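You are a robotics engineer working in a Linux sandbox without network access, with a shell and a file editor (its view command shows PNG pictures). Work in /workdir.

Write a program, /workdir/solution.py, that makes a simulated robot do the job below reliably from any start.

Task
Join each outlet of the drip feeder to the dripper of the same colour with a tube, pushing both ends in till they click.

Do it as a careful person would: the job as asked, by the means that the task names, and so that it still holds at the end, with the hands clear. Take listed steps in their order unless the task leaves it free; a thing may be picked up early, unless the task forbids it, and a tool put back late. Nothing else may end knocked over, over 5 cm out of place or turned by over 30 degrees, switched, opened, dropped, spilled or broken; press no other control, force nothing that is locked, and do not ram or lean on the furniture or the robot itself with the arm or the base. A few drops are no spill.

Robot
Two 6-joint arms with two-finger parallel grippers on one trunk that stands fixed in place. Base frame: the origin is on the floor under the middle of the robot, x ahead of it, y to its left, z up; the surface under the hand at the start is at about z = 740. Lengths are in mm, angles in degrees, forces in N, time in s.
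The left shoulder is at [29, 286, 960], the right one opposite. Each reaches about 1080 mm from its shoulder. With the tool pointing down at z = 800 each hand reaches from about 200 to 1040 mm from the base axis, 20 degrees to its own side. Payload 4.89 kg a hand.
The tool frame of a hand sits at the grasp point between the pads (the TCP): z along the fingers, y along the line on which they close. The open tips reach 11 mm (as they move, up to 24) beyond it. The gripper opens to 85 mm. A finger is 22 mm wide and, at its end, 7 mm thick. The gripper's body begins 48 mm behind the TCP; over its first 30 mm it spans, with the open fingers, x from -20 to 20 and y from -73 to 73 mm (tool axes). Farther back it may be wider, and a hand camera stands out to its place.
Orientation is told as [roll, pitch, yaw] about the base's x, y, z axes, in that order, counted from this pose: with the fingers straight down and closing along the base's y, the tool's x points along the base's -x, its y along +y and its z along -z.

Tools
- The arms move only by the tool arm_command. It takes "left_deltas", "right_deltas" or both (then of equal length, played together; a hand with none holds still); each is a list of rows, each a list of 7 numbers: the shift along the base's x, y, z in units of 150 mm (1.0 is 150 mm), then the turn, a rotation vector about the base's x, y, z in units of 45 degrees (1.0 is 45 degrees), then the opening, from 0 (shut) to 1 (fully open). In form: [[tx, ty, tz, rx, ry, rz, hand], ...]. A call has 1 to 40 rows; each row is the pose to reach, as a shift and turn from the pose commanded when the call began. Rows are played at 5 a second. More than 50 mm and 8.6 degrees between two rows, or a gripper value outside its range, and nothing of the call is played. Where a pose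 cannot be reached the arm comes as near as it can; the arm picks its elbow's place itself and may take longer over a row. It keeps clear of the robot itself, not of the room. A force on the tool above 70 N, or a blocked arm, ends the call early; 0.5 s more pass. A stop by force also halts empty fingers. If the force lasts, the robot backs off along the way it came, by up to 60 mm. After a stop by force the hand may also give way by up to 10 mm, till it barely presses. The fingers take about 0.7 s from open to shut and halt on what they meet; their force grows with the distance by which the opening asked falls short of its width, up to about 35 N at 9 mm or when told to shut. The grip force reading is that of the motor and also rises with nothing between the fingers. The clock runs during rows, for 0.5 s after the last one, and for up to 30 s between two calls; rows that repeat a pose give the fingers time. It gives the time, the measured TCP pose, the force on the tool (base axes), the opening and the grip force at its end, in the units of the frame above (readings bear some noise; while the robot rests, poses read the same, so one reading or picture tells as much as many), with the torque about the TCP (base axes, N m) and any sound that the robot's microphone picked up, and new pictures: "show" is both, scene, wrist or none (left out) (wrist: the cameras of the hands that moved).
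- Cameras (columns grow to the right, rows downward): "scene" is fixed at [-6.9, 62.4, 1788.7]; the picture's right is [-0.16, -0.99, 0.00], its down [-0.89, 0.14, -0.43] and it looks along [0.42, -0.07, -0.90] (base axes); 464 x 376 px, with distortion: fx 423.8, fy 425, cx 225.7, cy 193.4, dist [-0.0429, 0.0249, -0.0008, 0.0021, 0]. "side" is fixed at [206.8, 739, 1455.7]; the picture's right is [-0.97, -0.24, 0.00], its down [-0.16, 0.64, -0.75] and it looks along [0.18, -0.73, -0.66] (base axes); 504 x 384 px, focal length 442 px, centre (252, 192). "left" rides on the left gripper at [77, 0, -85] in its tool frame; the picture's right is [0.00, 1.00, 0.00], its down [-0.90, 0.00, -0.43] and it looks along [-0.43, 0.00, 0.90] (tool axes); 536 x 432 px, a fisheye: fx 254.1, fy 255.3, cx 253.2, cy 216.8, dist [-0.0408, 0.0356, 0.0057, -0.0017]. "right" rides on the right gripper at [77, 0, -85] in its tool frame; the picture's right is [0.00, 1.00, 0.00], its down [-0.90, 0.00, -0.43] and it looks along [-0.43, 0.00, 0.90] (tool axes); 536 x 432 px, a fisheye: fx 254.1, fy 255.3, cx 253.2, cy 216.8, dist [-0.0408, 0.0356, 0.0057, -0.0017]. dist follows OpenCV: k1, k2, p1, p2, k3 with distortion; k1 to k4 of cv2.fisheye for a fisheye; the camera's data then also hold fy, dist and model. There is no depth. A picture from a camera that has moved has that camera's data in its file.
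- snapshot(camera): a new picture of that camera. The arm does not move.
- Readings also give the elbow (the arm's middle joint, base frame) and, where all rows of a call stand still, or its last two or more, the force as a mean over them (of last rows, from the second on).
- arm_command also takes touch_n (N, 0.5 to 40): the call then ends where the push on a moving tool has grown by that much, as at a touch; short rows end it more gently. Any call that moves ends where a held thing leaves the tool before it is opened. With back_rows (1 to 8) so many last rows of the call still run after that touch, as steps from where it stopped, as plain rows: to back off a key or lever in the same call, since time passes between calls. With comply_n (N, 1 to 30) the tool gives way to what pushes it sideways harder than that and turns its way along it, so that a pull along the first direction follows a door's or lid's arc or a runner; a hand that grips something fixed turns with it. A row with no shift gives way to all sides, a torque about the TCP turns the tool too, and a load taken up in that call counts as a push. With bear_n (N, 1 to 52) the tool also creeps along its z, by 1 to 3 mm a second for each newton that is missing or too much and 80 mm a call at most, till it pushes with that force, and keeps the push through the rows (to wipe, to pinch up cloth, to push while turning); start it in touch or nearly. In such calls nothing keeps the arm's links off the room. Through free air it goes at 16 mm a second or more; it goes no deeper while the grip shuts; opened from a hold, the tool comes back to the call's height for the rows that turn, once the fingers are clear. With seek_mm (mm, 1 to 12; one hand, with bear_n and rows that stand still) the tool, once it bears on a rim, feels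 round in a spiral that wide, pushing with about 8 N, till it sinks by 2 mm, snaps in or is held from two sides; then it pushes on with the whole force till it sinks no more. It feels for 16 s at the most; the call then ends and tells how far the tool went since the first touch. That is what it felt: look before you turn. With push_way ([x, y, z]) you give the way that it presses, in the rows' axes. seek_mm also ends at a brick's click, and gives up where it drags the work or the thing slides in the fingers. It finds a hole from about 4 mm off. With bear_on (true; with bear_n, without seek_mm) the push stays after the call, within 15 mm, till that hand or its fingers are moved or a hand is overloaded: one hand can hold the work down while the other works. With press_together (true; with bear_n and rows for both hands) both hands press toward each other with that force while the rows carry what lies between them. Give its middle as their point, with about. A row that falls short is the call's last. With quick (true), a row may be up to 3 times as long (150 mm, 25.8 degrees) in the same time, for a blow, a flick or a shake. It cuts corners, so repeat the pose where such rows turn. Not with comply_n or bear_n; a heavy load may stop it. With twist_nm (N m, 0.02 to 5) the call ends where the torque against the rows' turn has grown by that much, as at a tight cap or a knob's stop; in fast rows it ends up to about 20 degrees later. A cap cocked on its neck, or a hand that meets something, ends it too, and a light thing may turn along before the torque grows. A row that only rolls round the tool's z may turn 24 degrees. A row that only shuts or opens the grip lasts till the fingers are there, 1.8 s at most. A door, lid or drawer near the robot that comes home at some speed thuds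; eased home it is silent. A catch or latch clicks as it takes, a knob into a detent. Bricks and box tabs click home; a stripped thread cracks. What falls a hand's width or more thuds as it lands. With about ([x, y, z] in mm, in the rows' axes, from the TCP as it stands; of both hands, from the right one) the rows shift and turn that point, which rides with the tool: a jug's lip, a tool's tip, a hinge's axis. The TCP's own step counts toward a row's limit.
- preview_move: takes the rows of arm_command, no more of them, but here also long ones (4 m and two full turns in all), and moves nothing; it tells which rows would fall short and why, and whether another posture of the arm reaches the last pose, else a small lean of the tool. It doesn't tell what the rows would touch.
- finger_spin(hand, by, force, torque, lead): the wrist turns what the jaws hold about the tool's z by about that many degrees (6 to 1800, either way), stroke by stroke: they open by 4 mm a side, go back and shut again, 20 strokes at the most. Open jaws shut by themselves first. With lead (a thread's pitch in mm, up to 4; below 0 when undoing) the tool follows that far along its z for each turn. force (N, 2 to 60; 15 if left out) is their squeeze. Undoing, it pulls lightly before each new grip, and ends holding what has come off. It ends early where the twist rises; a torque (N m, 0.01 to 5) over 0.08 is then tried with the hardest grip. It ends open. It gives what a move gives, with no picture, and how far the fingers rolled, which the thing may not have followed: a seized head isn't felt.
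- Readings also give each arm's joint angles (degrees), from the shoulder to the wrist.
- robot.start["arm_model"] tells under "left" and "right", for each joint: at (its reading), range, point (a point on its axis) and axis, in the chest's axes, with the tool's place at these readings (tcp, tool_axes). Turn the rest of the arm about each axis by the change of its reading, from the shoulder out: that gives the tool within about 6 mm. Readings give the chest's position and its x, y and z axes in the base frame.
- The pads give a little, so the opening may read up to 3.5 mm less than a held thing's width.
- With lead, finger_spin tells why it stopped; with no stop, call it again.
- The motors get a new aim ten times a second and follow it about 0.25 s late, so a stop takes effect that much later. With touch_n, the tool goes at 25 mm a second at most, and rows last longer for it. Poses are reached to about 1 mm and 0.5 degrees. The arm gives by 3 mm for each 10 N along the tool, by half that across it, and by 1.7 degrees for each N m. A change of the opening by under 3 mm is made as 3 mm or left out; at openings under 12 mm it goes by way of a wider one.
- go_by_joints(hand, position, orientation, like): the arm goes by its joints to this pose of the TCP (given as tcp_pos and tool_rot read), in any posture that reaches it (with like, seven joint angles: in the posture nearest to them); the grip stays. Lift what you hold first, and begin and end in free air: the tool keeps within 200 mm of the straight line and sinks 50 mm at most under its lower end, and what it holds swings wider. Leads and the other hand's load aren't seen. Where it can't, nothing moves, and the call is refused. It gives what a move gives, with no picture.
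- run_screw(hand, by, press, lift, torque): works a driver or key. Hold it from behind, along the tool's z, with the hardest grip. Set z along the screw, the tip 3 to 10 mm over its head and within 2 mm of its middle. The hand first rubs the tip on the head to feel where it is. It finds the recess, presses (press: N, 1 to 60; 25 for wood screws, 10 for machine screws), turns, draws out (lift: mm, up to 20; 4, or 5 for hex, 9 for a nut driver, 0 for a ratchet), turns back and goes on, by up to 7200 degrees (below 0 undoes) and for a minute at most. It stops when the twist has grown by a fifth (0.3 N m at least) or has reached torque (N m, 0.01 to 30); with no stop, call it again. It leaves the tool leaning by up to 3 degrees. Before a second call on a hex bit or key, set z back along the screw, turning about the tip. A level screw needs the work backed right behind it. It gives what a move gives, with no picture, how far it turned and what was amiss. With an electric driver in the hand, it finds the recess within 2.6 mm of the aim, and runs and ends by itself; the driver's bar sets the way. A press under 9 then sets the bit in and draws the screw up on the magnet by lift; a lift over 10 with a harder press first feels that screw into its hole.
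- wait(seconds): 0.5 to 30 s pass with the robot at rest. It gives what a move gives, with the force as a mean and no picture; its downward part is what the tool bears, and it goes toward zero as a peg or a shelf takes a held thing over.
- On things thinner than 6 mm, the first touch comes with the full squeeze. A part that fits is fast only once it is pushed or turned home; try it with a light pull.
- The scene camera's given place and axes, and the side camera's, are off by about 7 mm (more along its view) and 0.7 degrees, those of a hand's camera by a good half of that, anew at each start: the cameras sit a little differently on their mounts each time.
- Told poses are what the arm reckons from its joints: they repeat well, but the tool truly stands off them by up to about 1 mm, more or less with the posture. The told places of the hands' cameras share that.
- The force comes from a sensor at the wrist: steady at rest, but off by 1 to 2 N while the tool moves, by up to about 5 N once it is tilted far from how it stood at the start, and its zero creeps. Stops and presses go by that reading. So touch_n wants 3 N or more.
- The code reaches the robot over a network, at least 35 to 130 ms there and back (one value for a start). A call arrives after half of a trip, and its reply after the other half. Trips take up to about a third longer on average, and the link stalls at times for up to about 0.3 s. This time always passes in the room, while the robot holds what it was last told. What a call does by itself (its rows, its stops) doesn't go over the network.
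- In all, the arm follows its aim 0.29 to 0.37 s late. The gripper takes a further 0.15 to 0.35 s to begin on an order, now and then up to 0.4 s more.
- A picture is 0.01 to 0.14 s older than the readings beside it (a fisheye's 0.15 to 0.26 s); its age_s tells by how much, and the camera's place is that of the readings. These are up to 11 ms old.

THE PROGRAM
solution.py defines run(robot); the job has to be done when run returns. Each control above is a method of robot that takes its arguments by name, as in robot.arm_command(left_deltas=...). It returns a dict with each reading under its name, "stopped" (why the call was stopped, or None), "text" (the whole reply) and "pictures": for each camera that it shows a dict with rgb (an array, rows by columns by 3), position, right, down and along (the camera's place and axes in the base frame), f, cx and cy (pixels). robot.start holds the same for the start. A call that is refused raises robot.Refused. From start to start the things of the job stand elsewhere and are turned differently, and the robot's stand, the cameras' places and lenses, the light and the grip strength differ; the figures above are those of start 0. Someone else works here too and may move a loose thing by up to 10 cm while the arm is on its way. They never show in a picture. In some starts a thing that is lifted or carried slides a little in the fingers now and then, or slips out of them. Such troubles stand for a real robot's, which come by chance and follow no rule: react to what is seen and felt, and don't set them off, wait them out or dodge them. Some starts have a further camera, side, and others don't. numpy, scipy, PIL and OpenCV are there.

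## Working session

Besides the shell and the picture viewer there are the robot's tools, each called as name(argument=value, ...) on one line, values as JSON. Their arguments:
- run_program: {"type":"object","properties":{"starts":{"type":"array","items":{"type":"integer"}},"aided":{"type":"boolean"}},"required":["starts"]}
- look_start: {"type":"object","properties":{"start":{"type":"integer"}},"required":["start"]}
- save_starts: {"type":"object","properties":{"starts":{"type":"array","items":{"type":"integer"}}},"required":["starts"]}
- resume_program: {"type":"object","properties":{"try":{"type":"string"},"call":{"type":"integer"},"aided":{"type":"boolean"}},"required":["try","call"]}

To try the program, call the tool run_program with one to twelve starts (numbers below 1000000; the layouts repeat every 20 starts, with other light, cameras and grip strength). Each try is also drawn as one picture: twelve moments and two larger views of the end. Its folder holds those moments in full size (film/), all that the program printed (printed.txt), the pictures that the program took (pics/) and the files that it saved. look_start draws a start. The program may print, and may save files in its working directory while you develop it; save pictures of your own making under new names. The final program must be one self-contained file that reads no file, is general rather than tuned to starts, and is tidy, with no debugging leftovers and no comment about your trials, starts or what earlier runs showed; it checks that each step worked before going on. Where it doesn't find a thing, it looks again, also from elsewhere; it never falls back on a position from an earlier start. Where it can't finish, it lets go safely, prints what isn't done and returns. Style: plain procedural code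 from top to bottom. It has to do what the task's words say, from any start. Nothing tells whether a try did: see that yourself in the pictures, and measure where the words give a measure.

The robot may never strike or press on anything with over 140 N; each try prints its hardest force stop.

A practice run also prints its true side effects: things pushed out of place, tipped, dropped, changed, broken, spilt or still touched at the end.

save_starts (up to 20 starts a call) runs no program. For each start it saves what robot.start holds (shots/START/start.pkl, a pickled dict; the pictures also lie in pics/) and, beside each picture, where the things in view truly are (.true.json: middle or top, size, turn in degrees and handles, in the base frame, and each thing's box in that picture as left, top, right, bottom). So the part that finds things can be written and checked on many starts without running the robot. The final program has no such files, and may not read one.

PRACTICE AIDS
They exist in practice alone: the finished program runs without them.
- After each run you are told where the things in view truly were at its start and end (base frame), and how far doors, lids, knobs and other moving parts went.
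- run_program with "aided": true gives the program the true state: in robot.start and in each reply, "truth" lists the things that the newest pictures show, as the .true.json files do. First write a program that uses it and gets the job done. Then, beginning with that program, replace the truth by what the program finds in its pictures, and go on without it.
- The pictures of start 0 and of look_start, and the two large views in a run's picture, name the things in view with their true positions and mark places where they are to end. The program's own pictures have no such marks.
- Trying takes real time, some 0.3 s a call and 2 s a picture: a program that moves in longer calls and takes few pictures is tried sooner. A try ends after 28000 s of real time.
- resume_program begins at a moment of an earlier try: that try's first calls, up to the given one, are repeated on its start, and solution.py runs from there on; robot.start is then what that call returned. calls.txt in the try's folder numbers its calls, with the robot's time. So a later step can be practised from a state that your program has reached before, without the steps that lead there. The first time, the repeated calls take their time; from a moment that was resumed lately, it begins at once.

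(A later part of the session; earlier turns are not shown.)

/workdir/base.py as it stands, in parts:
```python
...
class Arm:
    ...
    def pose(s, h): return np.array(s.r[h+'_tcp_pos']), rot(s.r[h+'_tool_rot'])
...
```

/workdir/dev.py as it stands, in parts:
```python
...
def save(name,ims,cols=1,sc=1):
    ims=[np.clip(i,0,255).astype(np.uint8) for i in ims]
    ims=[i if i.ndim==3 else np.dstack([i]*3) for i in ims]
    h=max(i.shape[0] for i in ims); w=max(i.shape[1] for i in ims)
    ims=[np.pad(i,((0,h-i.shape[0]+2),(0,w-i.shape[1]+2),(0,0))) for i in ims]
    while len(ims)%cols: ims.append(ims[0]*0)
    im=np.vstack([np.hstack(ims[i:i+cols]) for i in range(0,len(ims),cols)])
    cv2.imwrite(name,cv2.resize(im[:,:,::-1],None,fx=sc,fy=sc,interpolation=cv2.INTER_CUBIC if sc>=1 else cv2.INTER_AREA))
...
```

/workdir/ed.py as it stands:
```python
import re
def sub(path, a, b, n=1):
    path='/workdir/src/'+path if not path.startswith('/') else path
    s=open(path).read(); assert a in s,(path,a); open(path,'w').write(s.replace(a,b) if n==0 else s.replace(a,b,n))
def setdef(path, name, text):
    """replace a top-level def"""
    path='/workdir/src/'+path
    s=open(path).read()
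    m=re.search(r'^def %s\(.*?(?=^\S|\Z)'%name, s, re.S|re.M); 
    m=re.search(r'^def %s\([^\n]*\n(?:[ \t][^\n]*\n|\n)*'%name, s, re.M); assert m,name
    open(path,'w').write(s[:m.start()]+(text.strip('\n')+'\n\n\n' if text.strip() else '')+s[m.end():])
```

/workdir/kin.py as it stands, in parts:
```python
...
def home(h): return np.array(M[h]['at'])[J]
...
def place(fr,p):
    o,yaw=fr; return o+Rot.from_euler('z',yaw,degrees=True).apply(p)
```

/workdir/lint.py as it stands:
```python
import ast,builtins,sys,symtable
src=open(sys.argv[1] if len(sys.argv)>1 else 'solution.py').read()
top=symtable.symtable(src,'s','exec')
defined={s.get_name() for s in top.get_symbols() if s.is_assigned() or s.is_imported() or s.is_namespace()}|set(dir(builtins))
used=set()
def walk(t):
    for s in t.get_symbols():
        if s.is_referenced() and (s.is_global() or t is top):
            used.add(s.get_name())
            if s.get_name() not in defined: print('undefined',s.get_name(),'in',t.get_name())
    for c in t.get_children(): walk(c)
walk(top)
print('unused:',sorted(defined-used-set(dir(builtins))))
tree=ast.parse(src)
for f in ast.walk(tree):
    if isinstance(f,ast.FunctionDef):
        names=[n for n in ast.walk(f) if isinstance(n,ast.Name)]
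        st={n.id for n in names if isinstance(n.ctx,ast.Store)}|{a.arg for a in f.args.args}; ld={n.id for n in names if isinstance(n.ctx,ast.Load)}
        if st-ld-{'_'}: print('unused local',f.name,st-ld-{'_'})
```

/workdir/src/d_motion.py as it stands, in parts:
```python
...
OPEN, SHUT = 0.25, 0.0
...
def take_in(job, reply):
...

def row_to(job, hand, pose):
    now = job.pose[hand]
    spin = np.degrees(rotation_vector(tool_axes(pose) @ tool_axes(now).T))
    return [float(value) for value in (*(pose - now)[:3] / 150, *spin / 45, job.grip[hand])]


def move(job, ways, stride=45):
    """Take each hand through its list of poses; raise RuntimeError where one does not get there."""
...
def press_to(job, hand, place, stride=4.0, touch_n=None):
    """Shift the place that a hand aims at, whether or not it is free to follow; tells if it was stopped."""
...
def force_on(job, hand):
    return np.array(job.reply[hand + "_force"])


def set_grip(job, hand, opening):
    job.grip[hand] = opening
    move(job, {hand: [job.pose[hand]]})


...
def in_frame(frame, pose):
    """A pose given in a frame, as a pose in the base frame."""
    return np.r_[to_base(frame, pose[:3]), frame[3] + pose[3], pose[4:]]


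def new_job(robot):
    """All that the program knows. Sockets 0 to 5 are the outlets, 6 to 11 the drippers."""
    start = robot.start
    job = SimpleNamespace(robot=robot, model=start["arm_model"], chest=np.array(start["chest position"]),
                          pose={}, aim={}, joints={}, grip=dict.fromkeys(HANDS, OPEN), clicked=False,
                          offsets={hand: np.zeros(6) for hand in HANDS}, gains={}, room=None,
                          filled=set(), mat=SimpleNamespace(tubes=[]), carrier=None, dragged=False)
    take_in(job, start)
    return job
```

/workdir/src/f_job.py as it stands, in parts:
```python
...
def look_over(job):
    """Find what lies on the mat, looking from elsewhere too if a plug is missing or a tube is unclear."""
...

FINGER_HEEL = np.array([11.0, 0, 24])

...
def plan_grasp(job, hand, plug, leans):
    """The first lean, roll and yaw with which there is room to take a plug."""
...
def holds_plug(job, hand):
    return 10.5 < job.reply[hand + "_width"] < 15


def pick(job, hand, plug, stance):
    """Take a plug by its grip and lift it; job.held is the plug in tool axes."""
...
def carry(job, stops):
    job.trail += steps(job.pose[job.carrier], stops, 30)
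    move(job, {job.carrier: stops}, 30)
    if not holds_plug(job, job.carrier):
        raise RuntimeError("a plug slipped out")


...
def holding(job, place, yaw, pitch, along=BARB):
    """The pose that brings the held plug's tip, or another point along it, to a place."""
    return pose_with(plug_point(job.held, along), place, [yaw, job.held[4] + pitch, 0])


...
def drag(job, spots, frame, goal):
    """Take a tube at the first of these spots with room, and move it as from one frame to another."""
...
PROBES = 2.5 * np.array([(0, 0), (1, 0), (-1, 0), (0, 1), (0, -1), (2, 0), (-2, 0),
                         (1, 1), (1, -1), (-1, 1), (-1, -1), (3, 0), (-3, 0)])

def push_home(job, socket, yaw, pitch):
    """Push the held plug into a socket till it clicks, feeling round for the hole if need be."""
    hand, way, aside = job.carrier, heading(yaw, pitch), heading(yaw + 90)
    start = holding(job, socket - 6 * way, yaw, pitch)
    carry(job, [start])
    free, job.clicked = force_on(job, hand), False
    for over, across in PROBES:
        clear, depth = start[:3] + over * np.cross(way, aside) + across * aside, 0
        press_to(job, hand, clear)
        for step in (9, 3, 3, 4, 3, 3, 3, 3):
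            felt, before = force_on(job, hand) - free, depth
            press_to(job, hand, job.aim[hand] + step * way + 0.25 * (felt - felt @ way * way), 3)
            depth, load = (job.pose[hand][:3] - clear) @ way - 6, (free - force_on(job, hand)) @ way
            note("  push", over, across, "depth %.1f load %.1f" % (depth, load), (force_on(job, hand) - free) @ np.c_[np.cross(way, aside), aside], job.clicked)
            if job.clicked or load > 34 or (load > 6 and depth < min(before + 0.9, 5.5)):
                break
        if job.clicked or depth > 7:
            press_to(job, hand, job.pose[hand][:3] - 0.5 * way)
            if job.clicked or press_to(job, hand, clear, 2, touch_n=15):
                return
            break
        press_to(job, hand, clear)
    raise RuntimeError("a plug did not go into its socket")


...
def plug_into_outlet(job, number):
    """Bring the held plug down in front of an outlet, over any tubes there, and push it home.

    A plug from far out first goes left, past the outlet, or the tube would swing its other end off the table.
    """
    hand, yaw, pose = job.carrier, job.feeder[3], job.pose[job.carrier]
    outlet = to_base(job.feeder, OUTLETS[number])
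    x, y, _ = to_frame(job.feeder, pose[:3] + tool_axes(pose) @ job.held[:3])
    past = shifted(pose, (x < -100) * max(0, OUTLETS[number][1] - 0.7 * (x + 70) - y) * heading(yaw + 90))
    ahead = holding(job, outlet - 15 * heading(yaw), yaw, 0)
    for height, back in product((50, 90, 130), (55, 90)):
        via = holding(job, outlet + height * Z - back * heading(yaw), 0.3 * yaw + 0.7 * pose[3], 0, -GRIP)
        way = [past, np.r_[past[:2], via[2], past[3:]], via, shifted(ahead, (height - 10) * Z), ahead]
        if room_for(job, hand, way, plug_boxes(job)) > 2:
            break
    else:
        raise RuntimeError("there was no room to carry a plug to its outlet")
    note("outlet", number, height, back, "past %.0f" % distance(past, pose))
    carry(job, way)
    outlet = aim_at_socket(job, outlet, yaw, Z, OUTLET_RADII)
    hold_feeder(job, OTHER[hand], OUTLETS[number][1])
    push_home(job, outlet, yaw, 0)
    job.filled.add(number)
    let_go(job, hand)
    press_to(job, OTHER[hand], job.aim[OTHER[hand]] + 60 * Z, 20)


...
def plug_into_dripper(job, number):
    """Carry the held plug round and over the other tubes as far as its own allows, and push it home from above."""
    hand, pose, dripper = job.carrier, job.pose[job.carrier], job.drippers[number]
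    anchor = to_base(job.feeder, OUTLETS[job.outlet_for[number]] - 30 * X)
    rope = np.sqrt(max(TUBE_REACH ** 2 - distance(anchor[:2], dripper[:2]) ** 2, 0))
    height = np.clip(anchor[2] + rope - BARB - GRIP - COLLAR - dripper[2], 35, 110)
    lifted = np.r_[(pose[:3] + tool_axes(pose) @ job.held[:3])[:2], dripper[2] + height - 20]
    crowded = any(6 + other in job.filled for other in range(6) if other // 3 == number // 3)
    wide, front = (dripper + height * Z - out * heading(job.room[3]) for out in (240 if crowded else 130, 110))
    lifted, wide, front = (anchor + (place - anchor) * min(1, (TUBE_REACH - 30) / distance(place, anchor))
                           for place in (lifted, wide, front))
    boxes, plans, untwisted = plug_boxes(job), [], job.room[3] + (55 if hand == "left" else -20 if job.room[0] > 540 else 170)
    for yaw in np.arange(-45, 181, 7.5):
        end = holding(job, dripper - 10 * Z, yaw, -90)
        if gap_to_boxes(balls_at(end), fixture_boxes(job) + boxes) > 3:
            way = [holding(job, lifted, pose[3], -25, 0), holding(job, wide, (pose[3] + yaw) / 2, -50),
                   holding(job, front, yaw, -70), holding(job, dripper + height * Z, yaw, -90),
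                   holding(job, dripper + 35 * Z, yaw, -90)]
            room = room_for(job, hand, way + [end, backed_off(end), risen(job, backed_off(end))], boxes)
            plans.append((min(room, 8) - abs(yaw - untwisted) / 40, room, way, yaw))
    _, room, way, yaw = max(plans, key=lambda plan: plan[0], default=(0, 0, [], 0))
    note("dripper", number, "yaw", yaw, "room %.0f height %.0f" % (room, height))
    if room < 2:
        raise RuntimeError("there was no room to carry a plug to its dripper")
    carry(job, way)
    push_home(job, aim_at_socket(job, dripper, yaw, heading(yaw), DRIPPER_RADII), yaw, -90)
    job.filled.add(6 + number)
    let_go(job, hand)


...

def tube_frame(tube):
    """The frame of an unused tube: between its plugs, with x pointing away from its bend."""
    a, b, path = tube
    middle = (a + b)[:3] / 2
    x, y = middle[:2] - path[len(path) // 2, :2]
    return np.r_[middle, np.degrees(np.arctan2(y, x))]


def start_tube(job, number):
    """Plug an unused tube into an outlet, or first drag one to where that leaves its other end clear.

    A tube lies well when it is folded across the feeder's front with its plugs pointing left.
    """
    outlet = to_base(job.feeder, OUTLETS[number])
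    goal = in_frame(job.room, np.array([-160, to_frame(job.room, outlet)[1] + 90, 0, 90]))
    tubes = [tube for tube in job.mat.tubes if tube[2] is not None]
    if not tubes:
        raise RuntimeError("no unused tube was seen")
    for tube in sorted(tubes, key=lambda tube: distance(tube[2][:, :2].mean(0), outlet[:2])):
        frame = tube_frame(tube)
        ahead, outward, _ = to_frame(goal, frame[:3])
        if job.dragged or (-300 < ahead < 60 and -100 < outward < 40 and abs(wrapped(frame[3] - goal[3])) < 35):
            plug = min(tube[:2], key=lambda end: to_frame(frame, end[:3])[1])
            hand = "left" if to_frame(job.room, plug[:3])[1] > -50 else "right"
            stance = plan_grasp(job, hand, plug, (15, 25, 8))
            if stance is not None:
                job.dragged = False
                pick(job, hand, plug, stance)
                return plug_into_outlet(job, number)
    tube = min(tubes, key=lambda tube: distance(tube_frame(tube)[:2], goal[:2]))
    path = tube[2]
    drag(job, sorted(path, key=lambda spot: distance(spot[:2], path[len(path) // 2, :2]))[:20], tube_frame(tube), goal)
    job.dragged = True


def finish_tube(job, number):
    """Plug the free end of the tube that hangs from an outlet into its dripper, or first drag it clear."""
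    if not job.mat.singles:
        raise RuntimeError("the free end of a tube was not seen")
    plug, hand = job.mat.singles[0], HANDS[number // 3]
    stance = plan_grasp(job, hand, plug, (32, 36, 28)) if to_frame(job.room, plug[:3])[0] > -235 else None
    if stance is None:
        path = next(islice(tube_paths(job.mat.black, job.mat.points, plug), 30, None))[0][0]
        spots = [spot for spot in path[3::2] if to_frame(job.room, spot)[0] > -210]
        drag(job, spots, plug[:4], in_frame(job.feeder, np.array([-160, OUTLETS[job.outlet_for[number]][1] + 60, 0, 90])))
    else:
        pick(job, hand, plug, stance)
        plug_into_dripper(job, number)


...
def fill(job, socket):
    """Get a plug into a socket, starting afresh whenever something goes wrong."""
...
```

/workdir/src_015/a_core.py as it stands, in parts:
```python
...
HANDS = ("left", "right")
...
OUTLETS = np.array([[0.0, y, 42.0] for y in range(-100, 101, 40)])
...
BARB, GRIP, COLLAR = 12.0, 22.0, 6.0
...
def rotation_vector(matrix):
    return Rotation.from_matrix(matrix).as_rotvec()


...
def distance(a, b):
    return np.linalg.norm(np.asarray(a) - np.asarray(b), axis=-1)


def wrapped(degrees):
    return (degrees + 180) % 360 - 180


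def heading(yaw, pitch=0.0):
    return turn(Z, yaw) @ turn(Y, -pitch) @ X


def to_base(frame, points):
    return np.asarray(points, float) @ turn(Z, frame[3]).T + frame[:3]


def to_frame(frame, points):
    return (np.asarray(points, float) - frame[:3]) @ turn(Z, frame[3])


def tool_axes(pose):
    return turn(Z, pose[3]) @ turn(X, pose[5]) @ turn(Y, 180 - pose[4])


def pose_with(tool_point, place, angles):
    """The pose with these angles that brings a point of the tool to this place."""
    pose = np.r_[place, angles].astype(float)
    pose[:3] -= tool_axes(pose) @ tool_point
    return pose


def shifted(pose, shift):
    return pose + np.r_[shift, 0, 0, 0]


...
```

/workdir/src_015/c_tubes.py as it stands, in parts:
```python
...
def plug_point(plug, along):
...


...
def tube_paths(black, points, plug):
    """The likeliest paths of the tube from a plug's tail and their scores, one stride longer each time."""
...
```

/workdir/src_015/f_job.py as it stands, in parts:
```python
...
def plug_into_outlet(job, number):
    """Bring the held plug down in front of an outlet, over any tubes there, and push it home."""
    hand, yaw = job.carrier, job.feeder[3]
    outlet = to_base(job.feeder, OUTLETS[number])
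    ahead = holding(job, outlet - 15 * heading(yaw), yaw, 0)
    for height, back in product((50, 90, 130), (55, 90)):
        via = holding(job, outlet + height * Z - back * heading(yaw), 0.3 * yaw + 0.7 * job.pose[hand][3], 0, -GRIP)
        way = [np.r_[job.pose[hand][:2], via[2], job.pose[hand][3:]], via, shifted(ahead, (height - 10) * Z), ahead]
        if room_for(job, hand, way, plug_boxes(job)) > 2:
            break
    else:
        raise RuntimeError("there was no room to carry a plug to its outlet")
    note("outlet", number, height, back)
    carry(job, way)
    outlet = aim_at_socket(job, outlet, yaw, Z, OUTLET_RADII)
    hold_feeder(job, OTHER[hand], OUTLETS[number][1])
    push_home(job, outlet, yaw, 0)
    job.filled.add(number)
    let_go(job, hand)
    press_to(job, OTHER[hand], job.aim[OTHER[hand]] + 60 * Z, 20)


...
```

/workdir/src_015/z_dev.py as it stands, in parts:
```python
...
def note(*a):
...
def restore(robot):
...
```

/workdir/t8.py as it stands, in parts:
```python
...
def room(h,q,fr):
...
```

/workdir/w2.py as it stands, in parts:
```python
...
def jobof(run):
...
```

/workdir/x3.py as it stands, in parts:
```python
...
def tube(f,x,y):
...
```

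View /workdir/v/a.png

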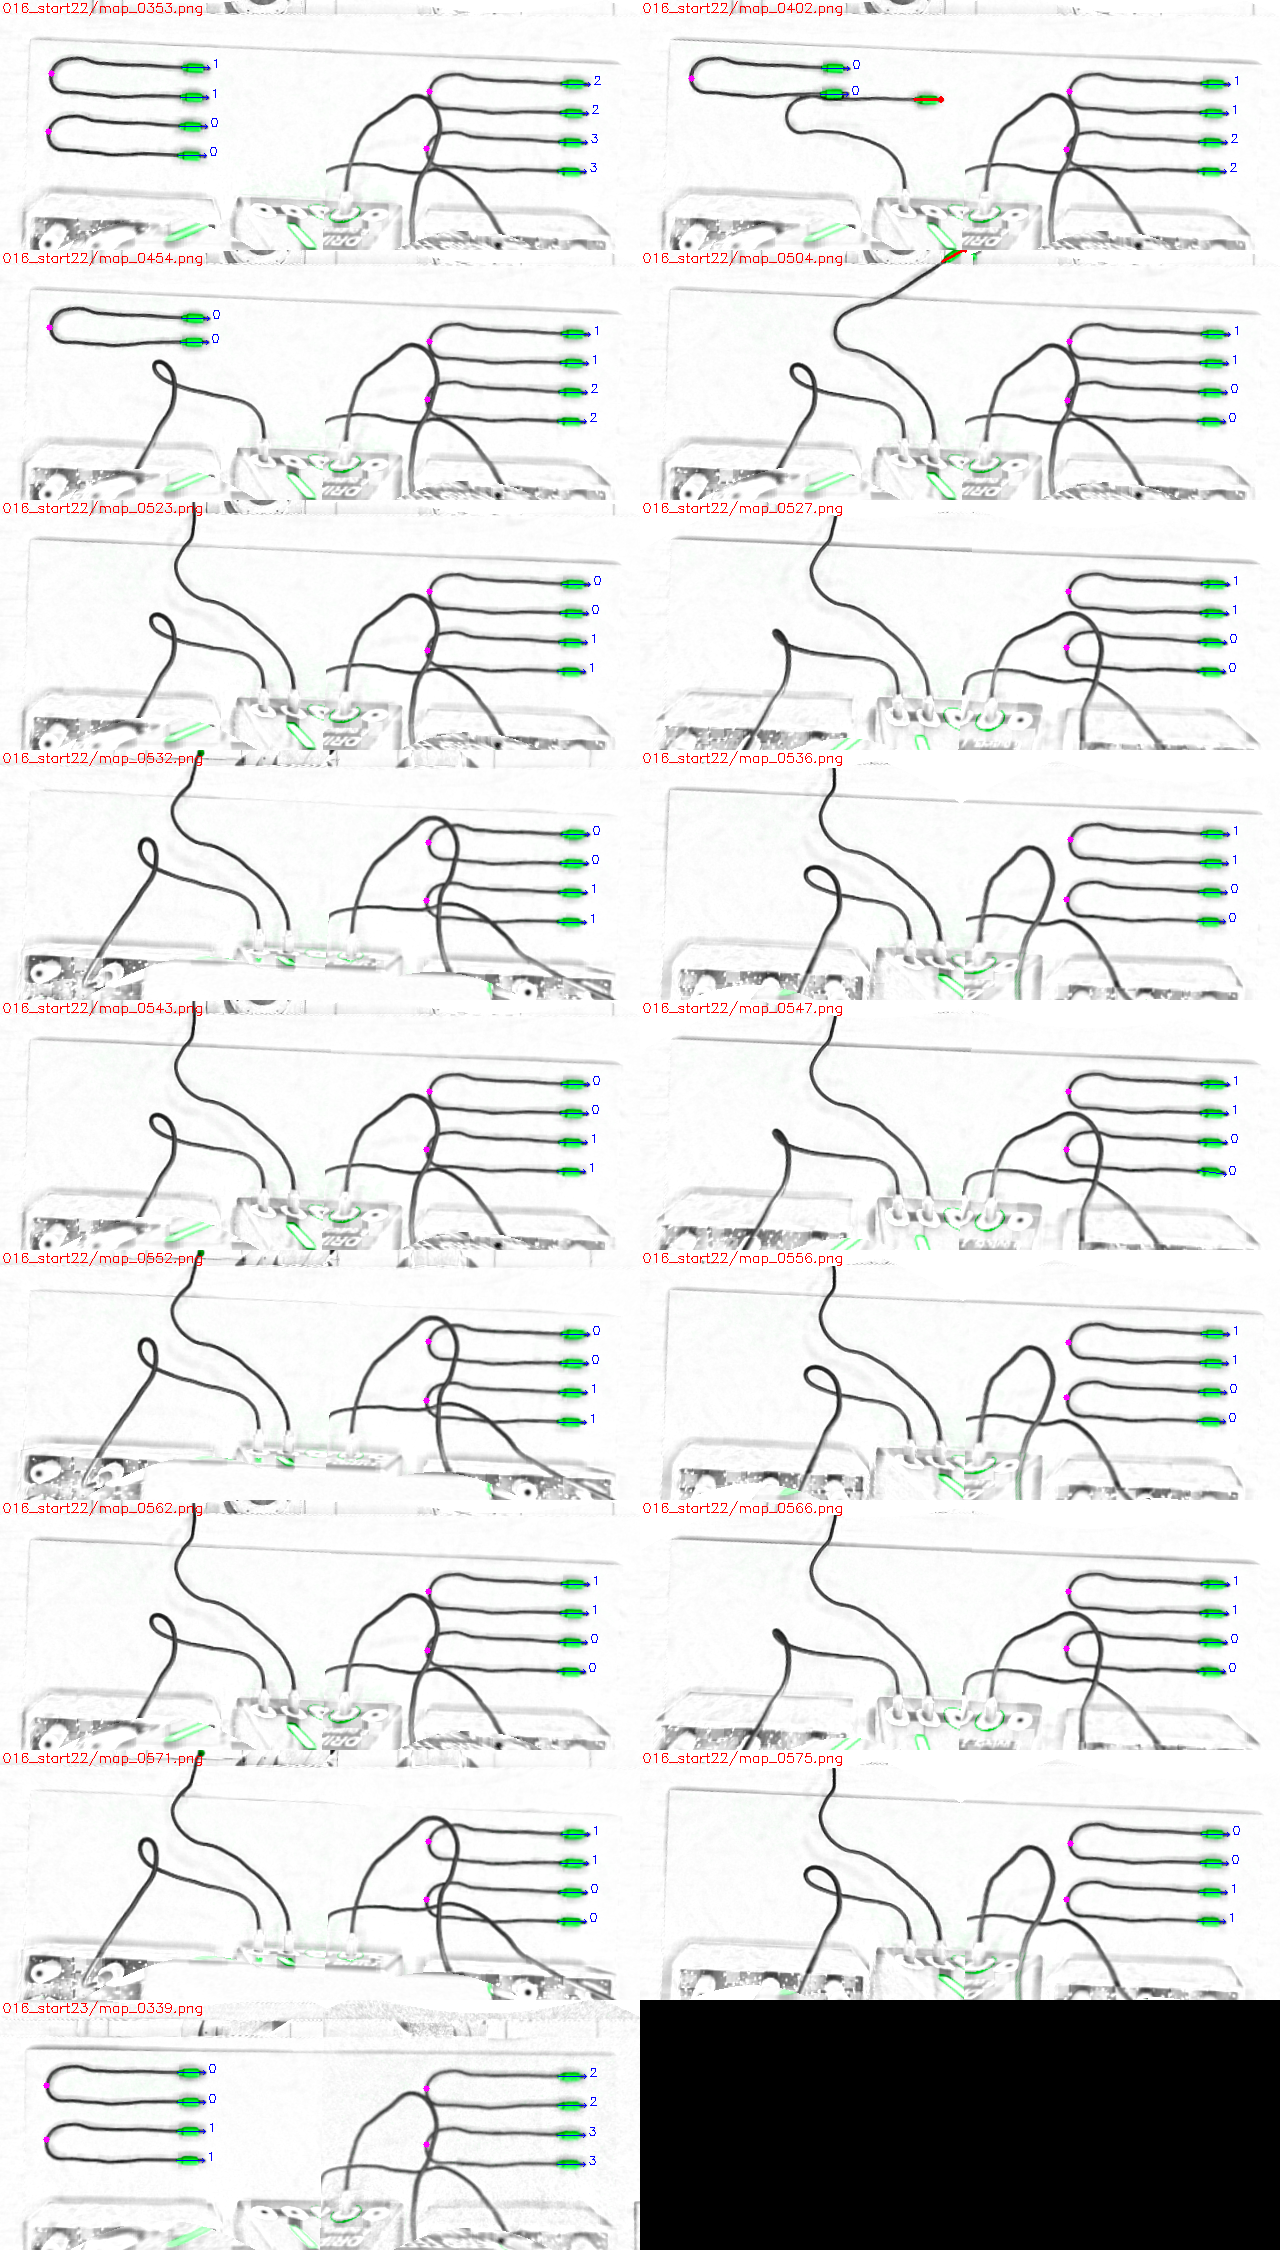

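```bash
cd /workdir && python3 show.py 016_start22 | cut -c1-400 | head -16; python3 show.py 016_start23 | cut -c1-400 | head -14; grep -n "push" runs/016_start22/printed.txt | sed -n 14,40p; grep -n "push" runs/016_start23/printed.txt | tail -9
```

```text
51 checkpoint call 40
62 over 6 tubes sure 0.93 []
62 pick [-58.2 98.6 6.5 92.4 0.0] left 15 -10 90.0 | fit [-58.6 98.2 8.8 89.9 -0.1] match 0.91 | near [-58.1 98.9 7.6 89.2 -1.2] match 0.91 | down [-0.4 -0.4 -0.4 0.2 0.3 -0.1] [-0.6 0.3 0 ] | grip 12.9 held [-13.9 0 25.7 180 15.3] y 0.5
79 outlet 3 50 55 past 0 | in hand [0 -0.1 1 0 1.2] tip 1.3 match 0.80 | socket [0 0 0.3] clarity 0.26 drift 0.1 | hold [-7 -7.6 42.2] [75 0 125.] -15 15
     push (0,0) 2.1/3 5.0/4 6.3/8 7.9/14 11.9/12! | checkpoint call 73
110 over 5 tubes sure 1.00 [[-101.1 79.9 6.5 77.4 0.0]]
110 pick [-101.1 79.9 6.5 77.4 0.0] left 32 0 75.0 | fit [-101.8 79.2 7.5 76.4 -2.8] match 0.89 | near [-100.7 81.1 6.3 76.9 -1.2] match 0.88 | down [0 0.3 0 0 -0.3 0.2] [-0.4 -0.3 -1.4] | grip 12.9 held [-10.6 0 30.6 180 31.7] y -0.1
126 dripper 2 yaw 52.5 room 12 height 55 | in hand [0 -0.2 -0.2 0 0.9] tip -0.0 match 0.89 | socket [0.2 -0.1 0 ] clarity 0.67 drift 0.2
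     push (0,0) 2.6/4 5.2/3 6.5/9 10.7/8! | checkpoint call 100
156 over 5 tubes sure 1.00 []
156 pick [-146.8 99.4 6.5 92.4 0.0] left 15 0 90.0 | fit [-146.1 98.5 8.5 89.9 0.3] match 0.91 | near [-145.7 99.1 7.4 89.5 -0.5] match 0.92 | down [0 -0.4 0.3 0.3 -0.2 -0.1] [-0.2 -0.3 -1.1] | grip 12.9 held [-14.6 0 25.1 180 14.8] y -0.0
172 outlet 4 50 55 past 13 | in hand [0 -0.3 -0.5 0 -1.8] tip -0.9 match 0.74 | socket [0 0.1 0.6] clarity 0.24 drift 0.3 | hold [-8.5 -8.5 40.4] [75 40 125.] -15 15
     push (0,0) 2.7/3 4.1/6 6.6/6 8.6/14 12.6/12! | checkpoint call 133
202 over 4 tubes sure 1.00 [[-200.8 169.1 6.5 92.4 0.0]]
202 pick [-200.8 169.1 6.5 92.4 0.0] left 32 0 90.0 | fit [-198.9 168.5 8.7 88.3 0.7] match 0.85 | near [-198.9 168.3 7.9 88.5 -3.2] match 0.90 | down [0.1 0.2 0.4 -0.3 0.1 0.2] [-0.1 0.2 -1.8] | grip 12.9 held [-10.3 0 31 180 32.1] y 0.1
218 dripper 0 yaw 52.5 room 12 height 110 | in hand [0 -0.4 0.4 0 -0.9] tip 0.2 match 0.84 | socket [0.7 -0.1 0 ] clarity 0.69 drift 0.4
56 checkpoint call 43
67 over 6 tubes sure 0.81 []
71 pick [-58.0 100.4 6.5 90.6 0.0] left 15 -10 90.0 | fit [-57.8 99.3 6.5 89.5 0.8] match 0.83 | near [-57.9 100.0 5.8 90.0 0.5] match 0.89 | down [0 0.6 0.4 -0.3 0.1 0.4] [-1 1 0.1] | grip 12.7 held [-12.5 0 28.8 180 15.1] y 0.7
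86 outlet 3 50 55 past 0 | in hand [0 -0.2 -0.6 0 3 ] tip 0.1 match 0.75 | socket [0 0.5 0.2] clarity 0.19 drift 0.2 | hold [-5.6 -9.4 44.5] [75 0 125.] -15 15
     push (0,0) 2.8/2 4.3/6 6.9/7 8.6/14 12.8/10! | checkpoint call 77
118 over 5 tubes sure 1.00 [[-100.0 81.6 6.5 75.6 0.0]]
118 pick [-100.0 81.6 6.5 75.6 0.0] left 32 0 75.0 | fit [-101.1 81.3 6.2 75.1 -3.8] match 0.86 | near [-100.8 82.4 5.5 76.3 -2.9] match 0.87 | down [0 0.2 0 0 -0.2 0.2] [-1.8 1.5 -0.5] | grip 12.7 held [-10.5 0 30.6 180 31.8] y -0.2
135 dripper 2 yaw 52.5 room 12 height 54 | in hand [0 -0.1 0.6 0 1.7] tip 0.9 match 0.87 | socket [0.1 0.4 0 ] clarity 0.49 drift 0.1
     push (0,0) 1.3/6 1.5/16 (2.5,0) 1.2/8 1.3/15 (-2.5,0) 2.5/2 4.6/5 7.0/7 8.4/14 10.5/20 13.2/22 15.2/25 15.4/34
Trying again: a plug did not go into its socket | checkpoint call 123
195 over 5 tubes sure 1.00 [[-96.1 81.2 6.5 53.1 0.0]]
195 pick [-96.1 81.2 6.5 53.1 0.0] left 32 0 52.5 | fit [-96.1 81.5 5.7 41.4 -28.3] match 0.86 | near [-95.4 82.7 5.2 44.1 -24.9] match 0.86 | down [-0.2 -0.5 0 -0.1 -0.1 0.5] [-0.4 0.1 0.6] | grip 12.7 held [-11.2 0 30.7 180 31.9] y 0.0
210 dripper 2 yaw 52.5 room 13 height 54 | in hand [0 -0.3 0.8 0 -2.2] tip 0.3 match 0.90 | socket [0.3 0.9 0 ] clarity 0.50 drift 0.3
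     push (0,0) 2.6/1 4.4/5 7.2/7 9.0/15 13.0/9! | checkpoint call 150
50:  193   push 0.0 0.0 depth 12.6 load 12.5 [1.5 1.3] True
61:  233   push 0.0 0.0 depth 1.5 load 4.3 [-0.9 -0. ] False
62:  234   push 0.0 0.0 depth 4.4 load 5.9 [-0.5  0.6] False
63:  236   push 0.0 0.0 depth 5.2 load 10.2 [-0.4  1.6] False
64:  239   push 2.5 0.0 depth -1.0 load 11.3 [-0.9  1.6] False
65:  243   push -2.5 0.0 depth 1.8 load 4.5 [0.6 0.1] False
66:  244   push -2.5 0.0 depth 2.8 load 9.3 [-0.8  1.9] False
67:  246   push -2.5 0.0 depth 4.3 load 14.1 [0.5 0.9] False
68:  246   push -2.5 0.0 depth 5.2 load 21.8 [-0.9  1.5] False
69:  251   push 0.0 2.5 depth 0.8 load 4.4 [-2.  -2.2] False
70:  252   push 0.0 2.5 depth 4.6 load 4.2 [-0.  -0.8] False
71:  253   push 0.0 2.5 depth 4.9 load 11.8 [-0.5  1.8] False
72:  257   push 0.0 -2.5 depth -0.3 load 8.7 [-0.7  1.5] False
73:  261   push 5.0 0.0 depth -0.3 load 8.5 [-0.6  1.3] False
74:  265   push -5.0 0.0 depth -0.2 load 9.2 [-0.9  1.7] False
75:  269   push 2.5 2.5 depth -0.3 load 9.4 [-1.1  2.2] False
76:  273   push 2.5 -2.5 depth -0.4 load 7.9 [-0.1  1.4] False
77:  277   push -2.5 2.5 depth 2.5 load 4.0 [-1.1 -2.1] False
78:  278   push -2.5 2.5 depth 3.3 load 7.8 [-0.1 -0.2] False
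79:  282   push -2.5 -2.5 depth 0.0 load 8.1 [-0.4  2.1] False
80:  286   push 7.5 0.0 depth 0.0 load 8.1 [-0.5  1.1] False
81:  290   push -7.5 0.0 depth -0.1 load 9.4 [-0.6  1.9] False
93:  340   push 0.0 0.0 depth 1.7 load 3.2 [0.1 0.1] False
94:  341   push 0.0 0.0 depth 4.6 load 5.7 [-0.1  0.7] False
95:  342   push 0.0 0.0 depth 5.6 load 8.4 [-1. -0.] False
96:  343   push 0.0 0.0 depth 8.8 load 8.2 [0.2 1.3] False
97:  344   push 0.0 0.0 depth 11.0 load 10.5 [0.7 0.2] True
89:  330   push 0.0 0.0 depth 12.5 load 12.7 [-1.2  0.6] True
101:  372   push 0.0 0.0 depth 2.7 load 1.2 [-1.1 -1.8] False
102:  373   push 0.0 0.0 depth 4.8 load 4.7 [-0.5 -0.3] False
103:  374   push 0.0 0.0 depth 6.8 load 8.1 [ 0.4 -1. ] False
104:  376   push 0.0 0.0 depth 8.0 load 15.4 [1.2 1.1] False
105:  377   push 0.0 0.0 depth 9.7 load 19.3 [ 0.4 -0.8] False
106:  378   push 0.0 0.0 depth 11.7 load 21.2 [-0.1  0.5] False
107:  379   push 0.0 0.0 depth 14.5 load 21.3 [0.5 0.2] False
108:  380   push 0.0 0.0 depth 17.2 load 22.3 [0.9 1.3] False
```

```bash
cd /workdir && ls runs/016_start23 runs/016_start23/film; tail -22 runs/016_start23/calls.txt | cut -c1-260
```

```text
runs/016_start23:
calls.txt
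film
film.png
map_0066.png
map_0117.png
map_0194.png
map_0241.png
map_0290.png
map_0339.png
pics
printed.txt
solution.py
state_043.pkl
state_077.pkl
state_123.pkl
state_150.pkl
state_183.pkl
state_211.pkl

runs/016_start23/film:
00_0s.png
01_25s.png
02_42s.png
03_70s.png
04_96s.png
05_121s.png
06_156s.png
07_195s.png
08_235s.png
09_288s.png
10_337s.png
11_387s.png
225 354.9 s arm_command
226 355.9 s arm_command
227 360.4 s arm_command
228 361.5 s wait
229 361.6 s snapshot
230 364.5 s arm_command
231 366.1 s arm_command
232 367.5 s arm_command
233 368.5 s arm_command
234 369.6 s arm_command
235 370.5 s arm_command
236 372.1 s arm_command
237 373.3 s arm_command
238 374.4 s arm_command
239 375.6 s arm_command
240 376.8 s arm_command
241 377.9 s arm_command
242 379.1 s arm_command
243 380.3 s arm_command
244 381.7 s arm_command
245 384.8 s arm_command
246 387.4 s arm_command
```

View /workdir/runs/016_start23/film.png

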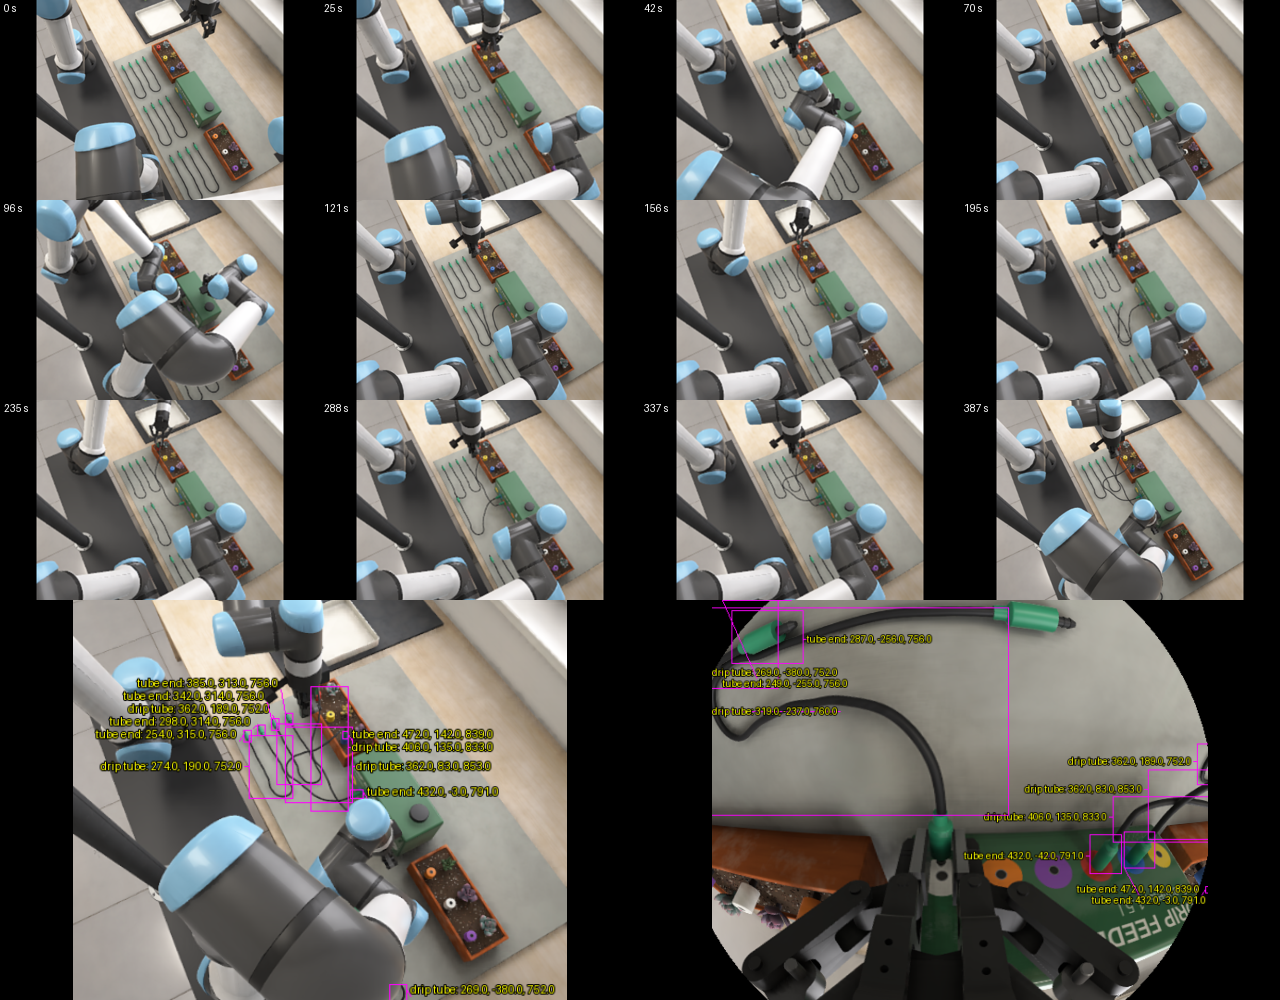

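```bash
cd /workdir && python3 - <<'EOF'
from w2 import *
job=jobof('016_start23'); print(job.feeder, to_base(job.feeder,OUTLETS[3:5]-7*X))
job=jobof('016_start22'); print(job.feeder, to_base(job.feeder,OUTLETS[[1,3,4]]-7*X))
f=sorted(glob.glob('runs/016_start23/pics/*_right.png'))[-1]
a=cv2.imread(f)[:,:,::-1]; b=cv2.imread('runs/016_start23/film.png')[600:,:,::-1][:,712:1208]
b=cv2.resize(b,(536,432))
save('v/a.png',[a[190:330,190:320],b[190:330,190:320]],2,3.5)
EOF
grep -h "_gripper_force" runs/*/printed.txt | sort | uniq -c | head
```

```text
[ 4.40403481e+02 -6.30448666e+01  7.48994698e+02 -5.92761160e-01] [[433.61076456 -42.97351878 790.9946985 ]
 [434.02458254  -2.9756594  790.9946985 ]]
[ 623.96500332 -168.25894977  747.77666109   -2.42775626] [[ 614.42970661 -227.90857774  789.77666109]
 [ 617.81847958 -147.9803836   789.77666109]
 [ 619.51286606 -108.01628653  789.77666109]]
      1 left_gripper_force: 0.0
      1 left_gripper_force: 21.9
      1 left_gripper_force: 27.7
      1 left_gripper_force: 34.4
      2 left_gripper_force: 35.0
      1 left_gripper_force: 35.3
      4 right_gripper_force: 0.1
      1 right_gripper_force: 0.2
      1 right_gripper_force: 26.8
      1 right_gripper_force: 34.4
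```

View /workdir/v/a.png

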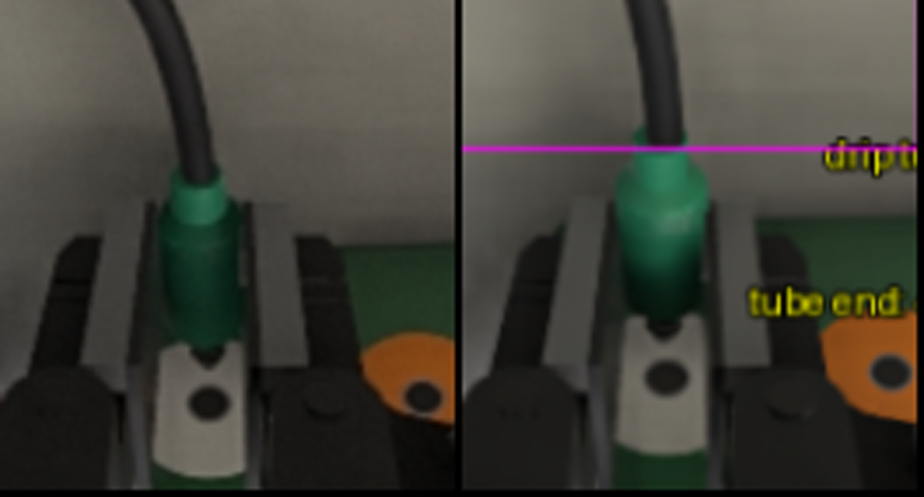

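```bash
cd /workdir && cat > bias.py <<'EOF'
import re,glob,sys,numpy as np
for run in sys.argv[1:]:
    cur=None
    for l in open(f'runs/{run}/printed.txt'):
        m=re.search(r' (outlet|dripper) (\d) ?(yaw \S+)?',l)
        if m: cur=m[0]; fs=[]; key=None
        m=re.search(r'tip (\S+)',l)
        if m: tip=m[1]
        m=re.search(r'push (\S+) (\S+) depth (\S+) load (\S+) \[(.*)\] (True|False)',l)
        if m:
            k=(float(m[1]),float(m[2]))
            if k!=key: fs=[]; key=k
            f=np.array(m[5].split(),float)
            if m[6]=='True': print(run[-7:],cur.ljust(22),'tip',tip,'offset',np.round(np.array(k)+0.25*np.sum(fs,0)+0.25*f,1))
            fs.append(f)
EOF
python3 bias.py 015_start0 015_start2 016_start22 016_start23 | sort -k2,2 -s
```

```text
_start0  dripper 2 yaw 70      tip 0.4 offset [-0.4  0.6]
_start0  dripper 0 yaw 70      tip -0.3 offset [0.  0.6]
_start0  dripper 4 yaw 100     tip 1.2 offset [0.1 1.3]
_start2  dripper 2 yaw 70      tip 0.7 offset [-1.   0.2]
_start2  dripper 5 yaw 85      tip -0.0 offset [-1.5 -0.3]
_start2  dripper 4 yaw -20     tip -1.6 offset [ 0.5 -0.6]
start22  dripper 2 yaw 52.5    tip -0.0 offset [-0.9  0.2]
start22  dripper 0 yaw 52.5    tip 0.7 offset [-0.   0.6]
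start22  dripper 4 yaw -22.5   tip 1.6 offset [-0.3 -0.4]
start23  dripper 2 yaw 52.5    tip 0.3 offset [-0.7  0.2]
start23  dripper 0 yaw 52.5    tip 0.5 offset [-0.5  0.8]
_start0  outlet 3              tip 0.9 offset [1.  0.1]
_start0  outlet 4              tip -0.2 offset [0.4 0.7]
_start0  outlet 0              tip -0.7 offset [0.8 0.4]
_start0  outlet 1              tip 0.3 offset [-0.2  0.1]
_start2  outlet 3              tip 1.9 offset [1.7 1. ]
_start2  outlet 2              tip -0.3 offset [0.5 1.2]
_start2  outlet 0              tip -1.0 offset [ 0.4 -0.6]
start22  outlet 3              tip 1.3 offset [1.3 0.4]
start22  outlet 4              tip -0.9 offset [1.1 1.3]
start22  outlet 0              tip -0.1 offset [ 0.1 -0.7]
start22  outlet 1              tip 2.3 offset [ 1.  -0.7]
start23  outlet 3              tip 0.1 offset [ 0.9 -0.6]
start23  outlet 4              tip -0.8 offset [0.2 0.6]
```

```bash
cd /workdir && cat > p1.py <<'EOF'
from ed import *
setdef('d_motion.py','row_to','''
def row_to(job, hand, pose):
    spin = np.degrees(rotation_vector(tool_axes(pose) @ tool_axes(job.pose[hand]).T))
    return [float(value) for value in (*(pose[:3] - job.aim[hand]) / 150, *spin / 45, job.grip[hand])]
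''')
sub('d_motion.py','''    take_in(job, start)
    return job''','''    take_in(job, start)
    job.aim = {hand: job.pose[hand][:3] for hand in HANDS}
    return job''')
sub('d_motion.py','pose={}, aim={}, ','pose={}, ')
sub('f_job.py','''
    """Bring the held plug down in front of an outlet, over any tubes there, and push it home.

    A plug from far out first goes left, past the outlet, or the tube would swing its other end off the table.
    """
''','''
    """Bring the held plug down in front of an outlet, over any tubes there, and push it home."""
''')
sub('f_job.py','''    x, y, _ = to_frame(job.feeder, pose[:3] + tool_axes(pose) @ job.held[:3])
    past = shifted(pose, (x < -100) * max(0, OUTLETS[number][1] - 0.7 * (x + 70) - y) * heading(yaw + 90))
''','')
sub('f_job.py','[past, np.r_[past[:2], via[2], past[3:]], via','[np.r_[pose[:2], via[2], pose[3:]], via')
sub('f_job.py',', "past %.0f" % distance(past, pose)','')
setdef('f_job.py','push_home','''
def push_on(job, hand, way, free, strides):
    """Push on by these strides, giving way to the sides, till a click or a hard load; yields the load after each."""
    for stride in strides:
        felt = force_on(job, hand) - free
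        press_to(job, hand, job.aim[hand] + stride * way + 0.25 * (felt - felt @ way * way), 3)
        load = (free - force_on(job, hand)) @ way
        yield load
        if job.clicked or load > 32:
            return


def push_from_behind(job, socket, yaw, pitch):
    """Drive a half-seated plug home with the fingers shut behind its grip, where it cannot slide through them."""
    hand, way = job.carrier, heading(yaw, pitch)
    here = job.pose[hand]
    axis = here[:3] + tool_axes(here) @ job.held[:3]
    behind = axis + ((socket - axis) @ way - GRIP - 6) * way - 1.5 * heading(yaw, pitch + 90)
    for extra in (0, 3):
        set_grip(job, hand, OPEN)
        move(job, {hand: [pose_with(FINGER_TOE, behind - extra * way, here[3:])]}, 10)
        set_grip(job, hand, SHUT)
        note("  behind", job.reply[hand + "_width"], force_on(job, hand))
        if not holds_plug(job, hand):
            break
    start, free = job.pose[hand][:3], force_on(job, hand)
    for load in push_on(job, hand, way, free, [3] * 6):
        note("  push 9 9 depth %.1f load %.1f" % ((job.pose[hand][:3] - start) @ way, load), force_on(job, hand) - free, job.clicked)


def push_home(job, socket, yaw, pitch):
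    """Push the held plug into a socket till it clicks, feeling round for the hole if need be."""
    hand, way, aside = job.carrier, heading(yaw, pitch), heading(yaw + 90)
    start = holding(job, socket - 6 * way, yaw, pitch)
    carry(job, [start])
    free, job.clicked = force_on(job, hand), False
    for over, across in PROBES:
        clear = start[:3] + over * np.cross(way, aside) + across * aside
        press_to(job, hand, clear)
        for load in push_on(job, hand, way, free, (9, 2, 3, 3, 3, 3, 3, 3)):
            depth = (job.pose[hand][:3] - clear) @ way - 6
            note("  push", over, across, "depth %.1f load %.1f" % (depth, load), (force_on(job, hand) - free) @ np.c_[np.cross(way, aside), aside], job.clicked)
            if (load > 7 and depth < 3) or (load > 15 and depth > 10.5) or (FORCE and load > 11 and depth > 5):
                break
        if depth > 3:
            break
        press_to(job, hand, clear)
    if depth > 3 and not job.clicked:
        push_from_behind(job, socket, yaw, pitch)
    if not job.clicked:
        raise RuntimeError("a plug did not go into its socket")
''')
sub('f_job.py','FINGER_HEEL = np.array([11.0, 0, 24])','FINGER_HEEL, FINGER_TOE = np.array([[11.0, 0, 24], [-11.0, 0, 24]])')
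setdef('f_job.py','start_tube','''
def tube_frame(tube):
    """The frame of an unused tube: between its plugs, with x pointing away from its bend."""
    a, b, path = tube
    middle = (a + b)[:3] / 2
    x, y = middle[:2] - path[len(path) // 2, :2]
    return np.r_[middle, np.degrees(np.arctan2(y, x))]


def inner_and_outer(tube):
    return sorted(tube[:2], key=lambda plug: to_frame(tube_frame(tube), plug[:3])[1])


def lies_well(job, tube, outlet):
    """Whether a tube's inner plug can go to an outlet without pushing the outer one off the mat."""
    x, y, _ = to_frame(np.r_[outlet, job.room[3]], inner_and_outer(tube)[0][:3])
    return abs(wrapped(tube_frame(tube)[3] - job.room[3] - 90)) < 35 and x > -175 and -190 - 1.35 * x < y < 150


def nearest_spots(path, place):
    return sorted(path, key=lambda spot: distance(spot[:2], place[:2]))


def start_tube(job, number):
    """Plug an unused tube into an outlet, or first drag one to where it lies well for that."""
    outlet = to_base(job.feeder, OUTLETS[number])
    goal = in_frame(job.room, np.array([-160, to_frame(job.room, outlet)[1] + 90, 0, 90]))
    tubes = [tube for tube in job.mat.tubes if tube[2] is not None]
    if not tubes:
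        raise RuntimeError("no unused tube was seen")
    nearest = min(tubes, key=lambda tube: distance(tube_frame(tube)[:2], goal[:2]))
    ready = [nearest] if job.dragged else [tube for tube in tubes if lies_well(job, tube, outlet)]
    job.dragged = False
    for plug in sorted((inner_and_outer(tube)[0] for tube in ready), key=lambda plug: distance(plug[:3], outlet)):
        hand = "left" if to_frame(job.room, plug[:3])[1] > -50 else "right"
        stance = plan_grasp(job, hand, plug, (15, 25, 8))
        if stance is not None:
            pick(job, hand, plug, stance)
            return plug_into_outlet(job, number)
    frame, path, outer = tube_frame(nearest), nearest[2], inner_and_outer(nearest)[1]
    if to_frame(frame, goal[:3])[0] > 50 and abs(wrapped(frame[3] - goal[3])) < 50:
        spots = nearest_spots(path, plug_point(outer, -GRIP - COLLAR - 20))[:9]
        drag(job, spots, outer[:4], np.r_[to_base(goal, [-75, 5, 0]), goal[3]])
    else:
        drag(job, nearest_spots(path, path[len(path) // 2])[:20], frame, goal)
    job.dragged = True
''')
s=open('src/f_job.py').read()
a=s.index('def tube_frame'); b=s.index('def tube_frame',a+5)
open('src/f_job.py','w').write(s[:a]+s[b:])
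sub('f_job.py','(55 if hand == "left" else -20 if job.room[0] > 540 else 170)','(55 if hand == "left" else 170)')
sub('f_job.py','''        path = next(islice(tube_paths(job.mat.black, job.mat.points, plug), 30, None))[0][0]
        spots = [spot for spot in path[3::2] if to_frame(job.room, spot)[0] > -210]
        drag(job, spots, plug[:4], in_frame(job.feeder, np.array([-160, OUTLETS[job.outlet_for[number]][1] + 60, 0, 90])))
''','''        path = next(islice(tube_paths(job.mat.black, job.mat.points, plug), 30, None))[0][0]
        spots = [spot for spot in path[3::2] if to_frame(job.room, spot)[0] > -210]
        drag(job, spots, plug[:4], in_frame(job.feeder, np.array([-130, OUTLETS[job.outlet_for[number]][1] + 20, 0, 90])))
''')
EOF
python3 p1.py && cat > main.py <<'EOF'
TRIES, MAX_TROUBLES, FORCE = 4, 1, True
def run(robot):
    job = restore(robot)
    try:
        fill(job, job.outlet_for[3])
        fill(job, 6 + 3)
        look_over(job)
    except Exception:
        print(traceback.format_exc()[-500:])
    print("." * 2000)
    note("filled", sorted(map(int, job.filled)))
EOF
sed -i 's/print("." \* 2000)/print("." * 0)/' main.py; ./build.sh && python3 lint.py
```

```text
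1283 solution.py
unused: ['at_height', 'new_job', 'run', 'survey', 'time', 'truth_held']
unused local truth_near {'job'}
```

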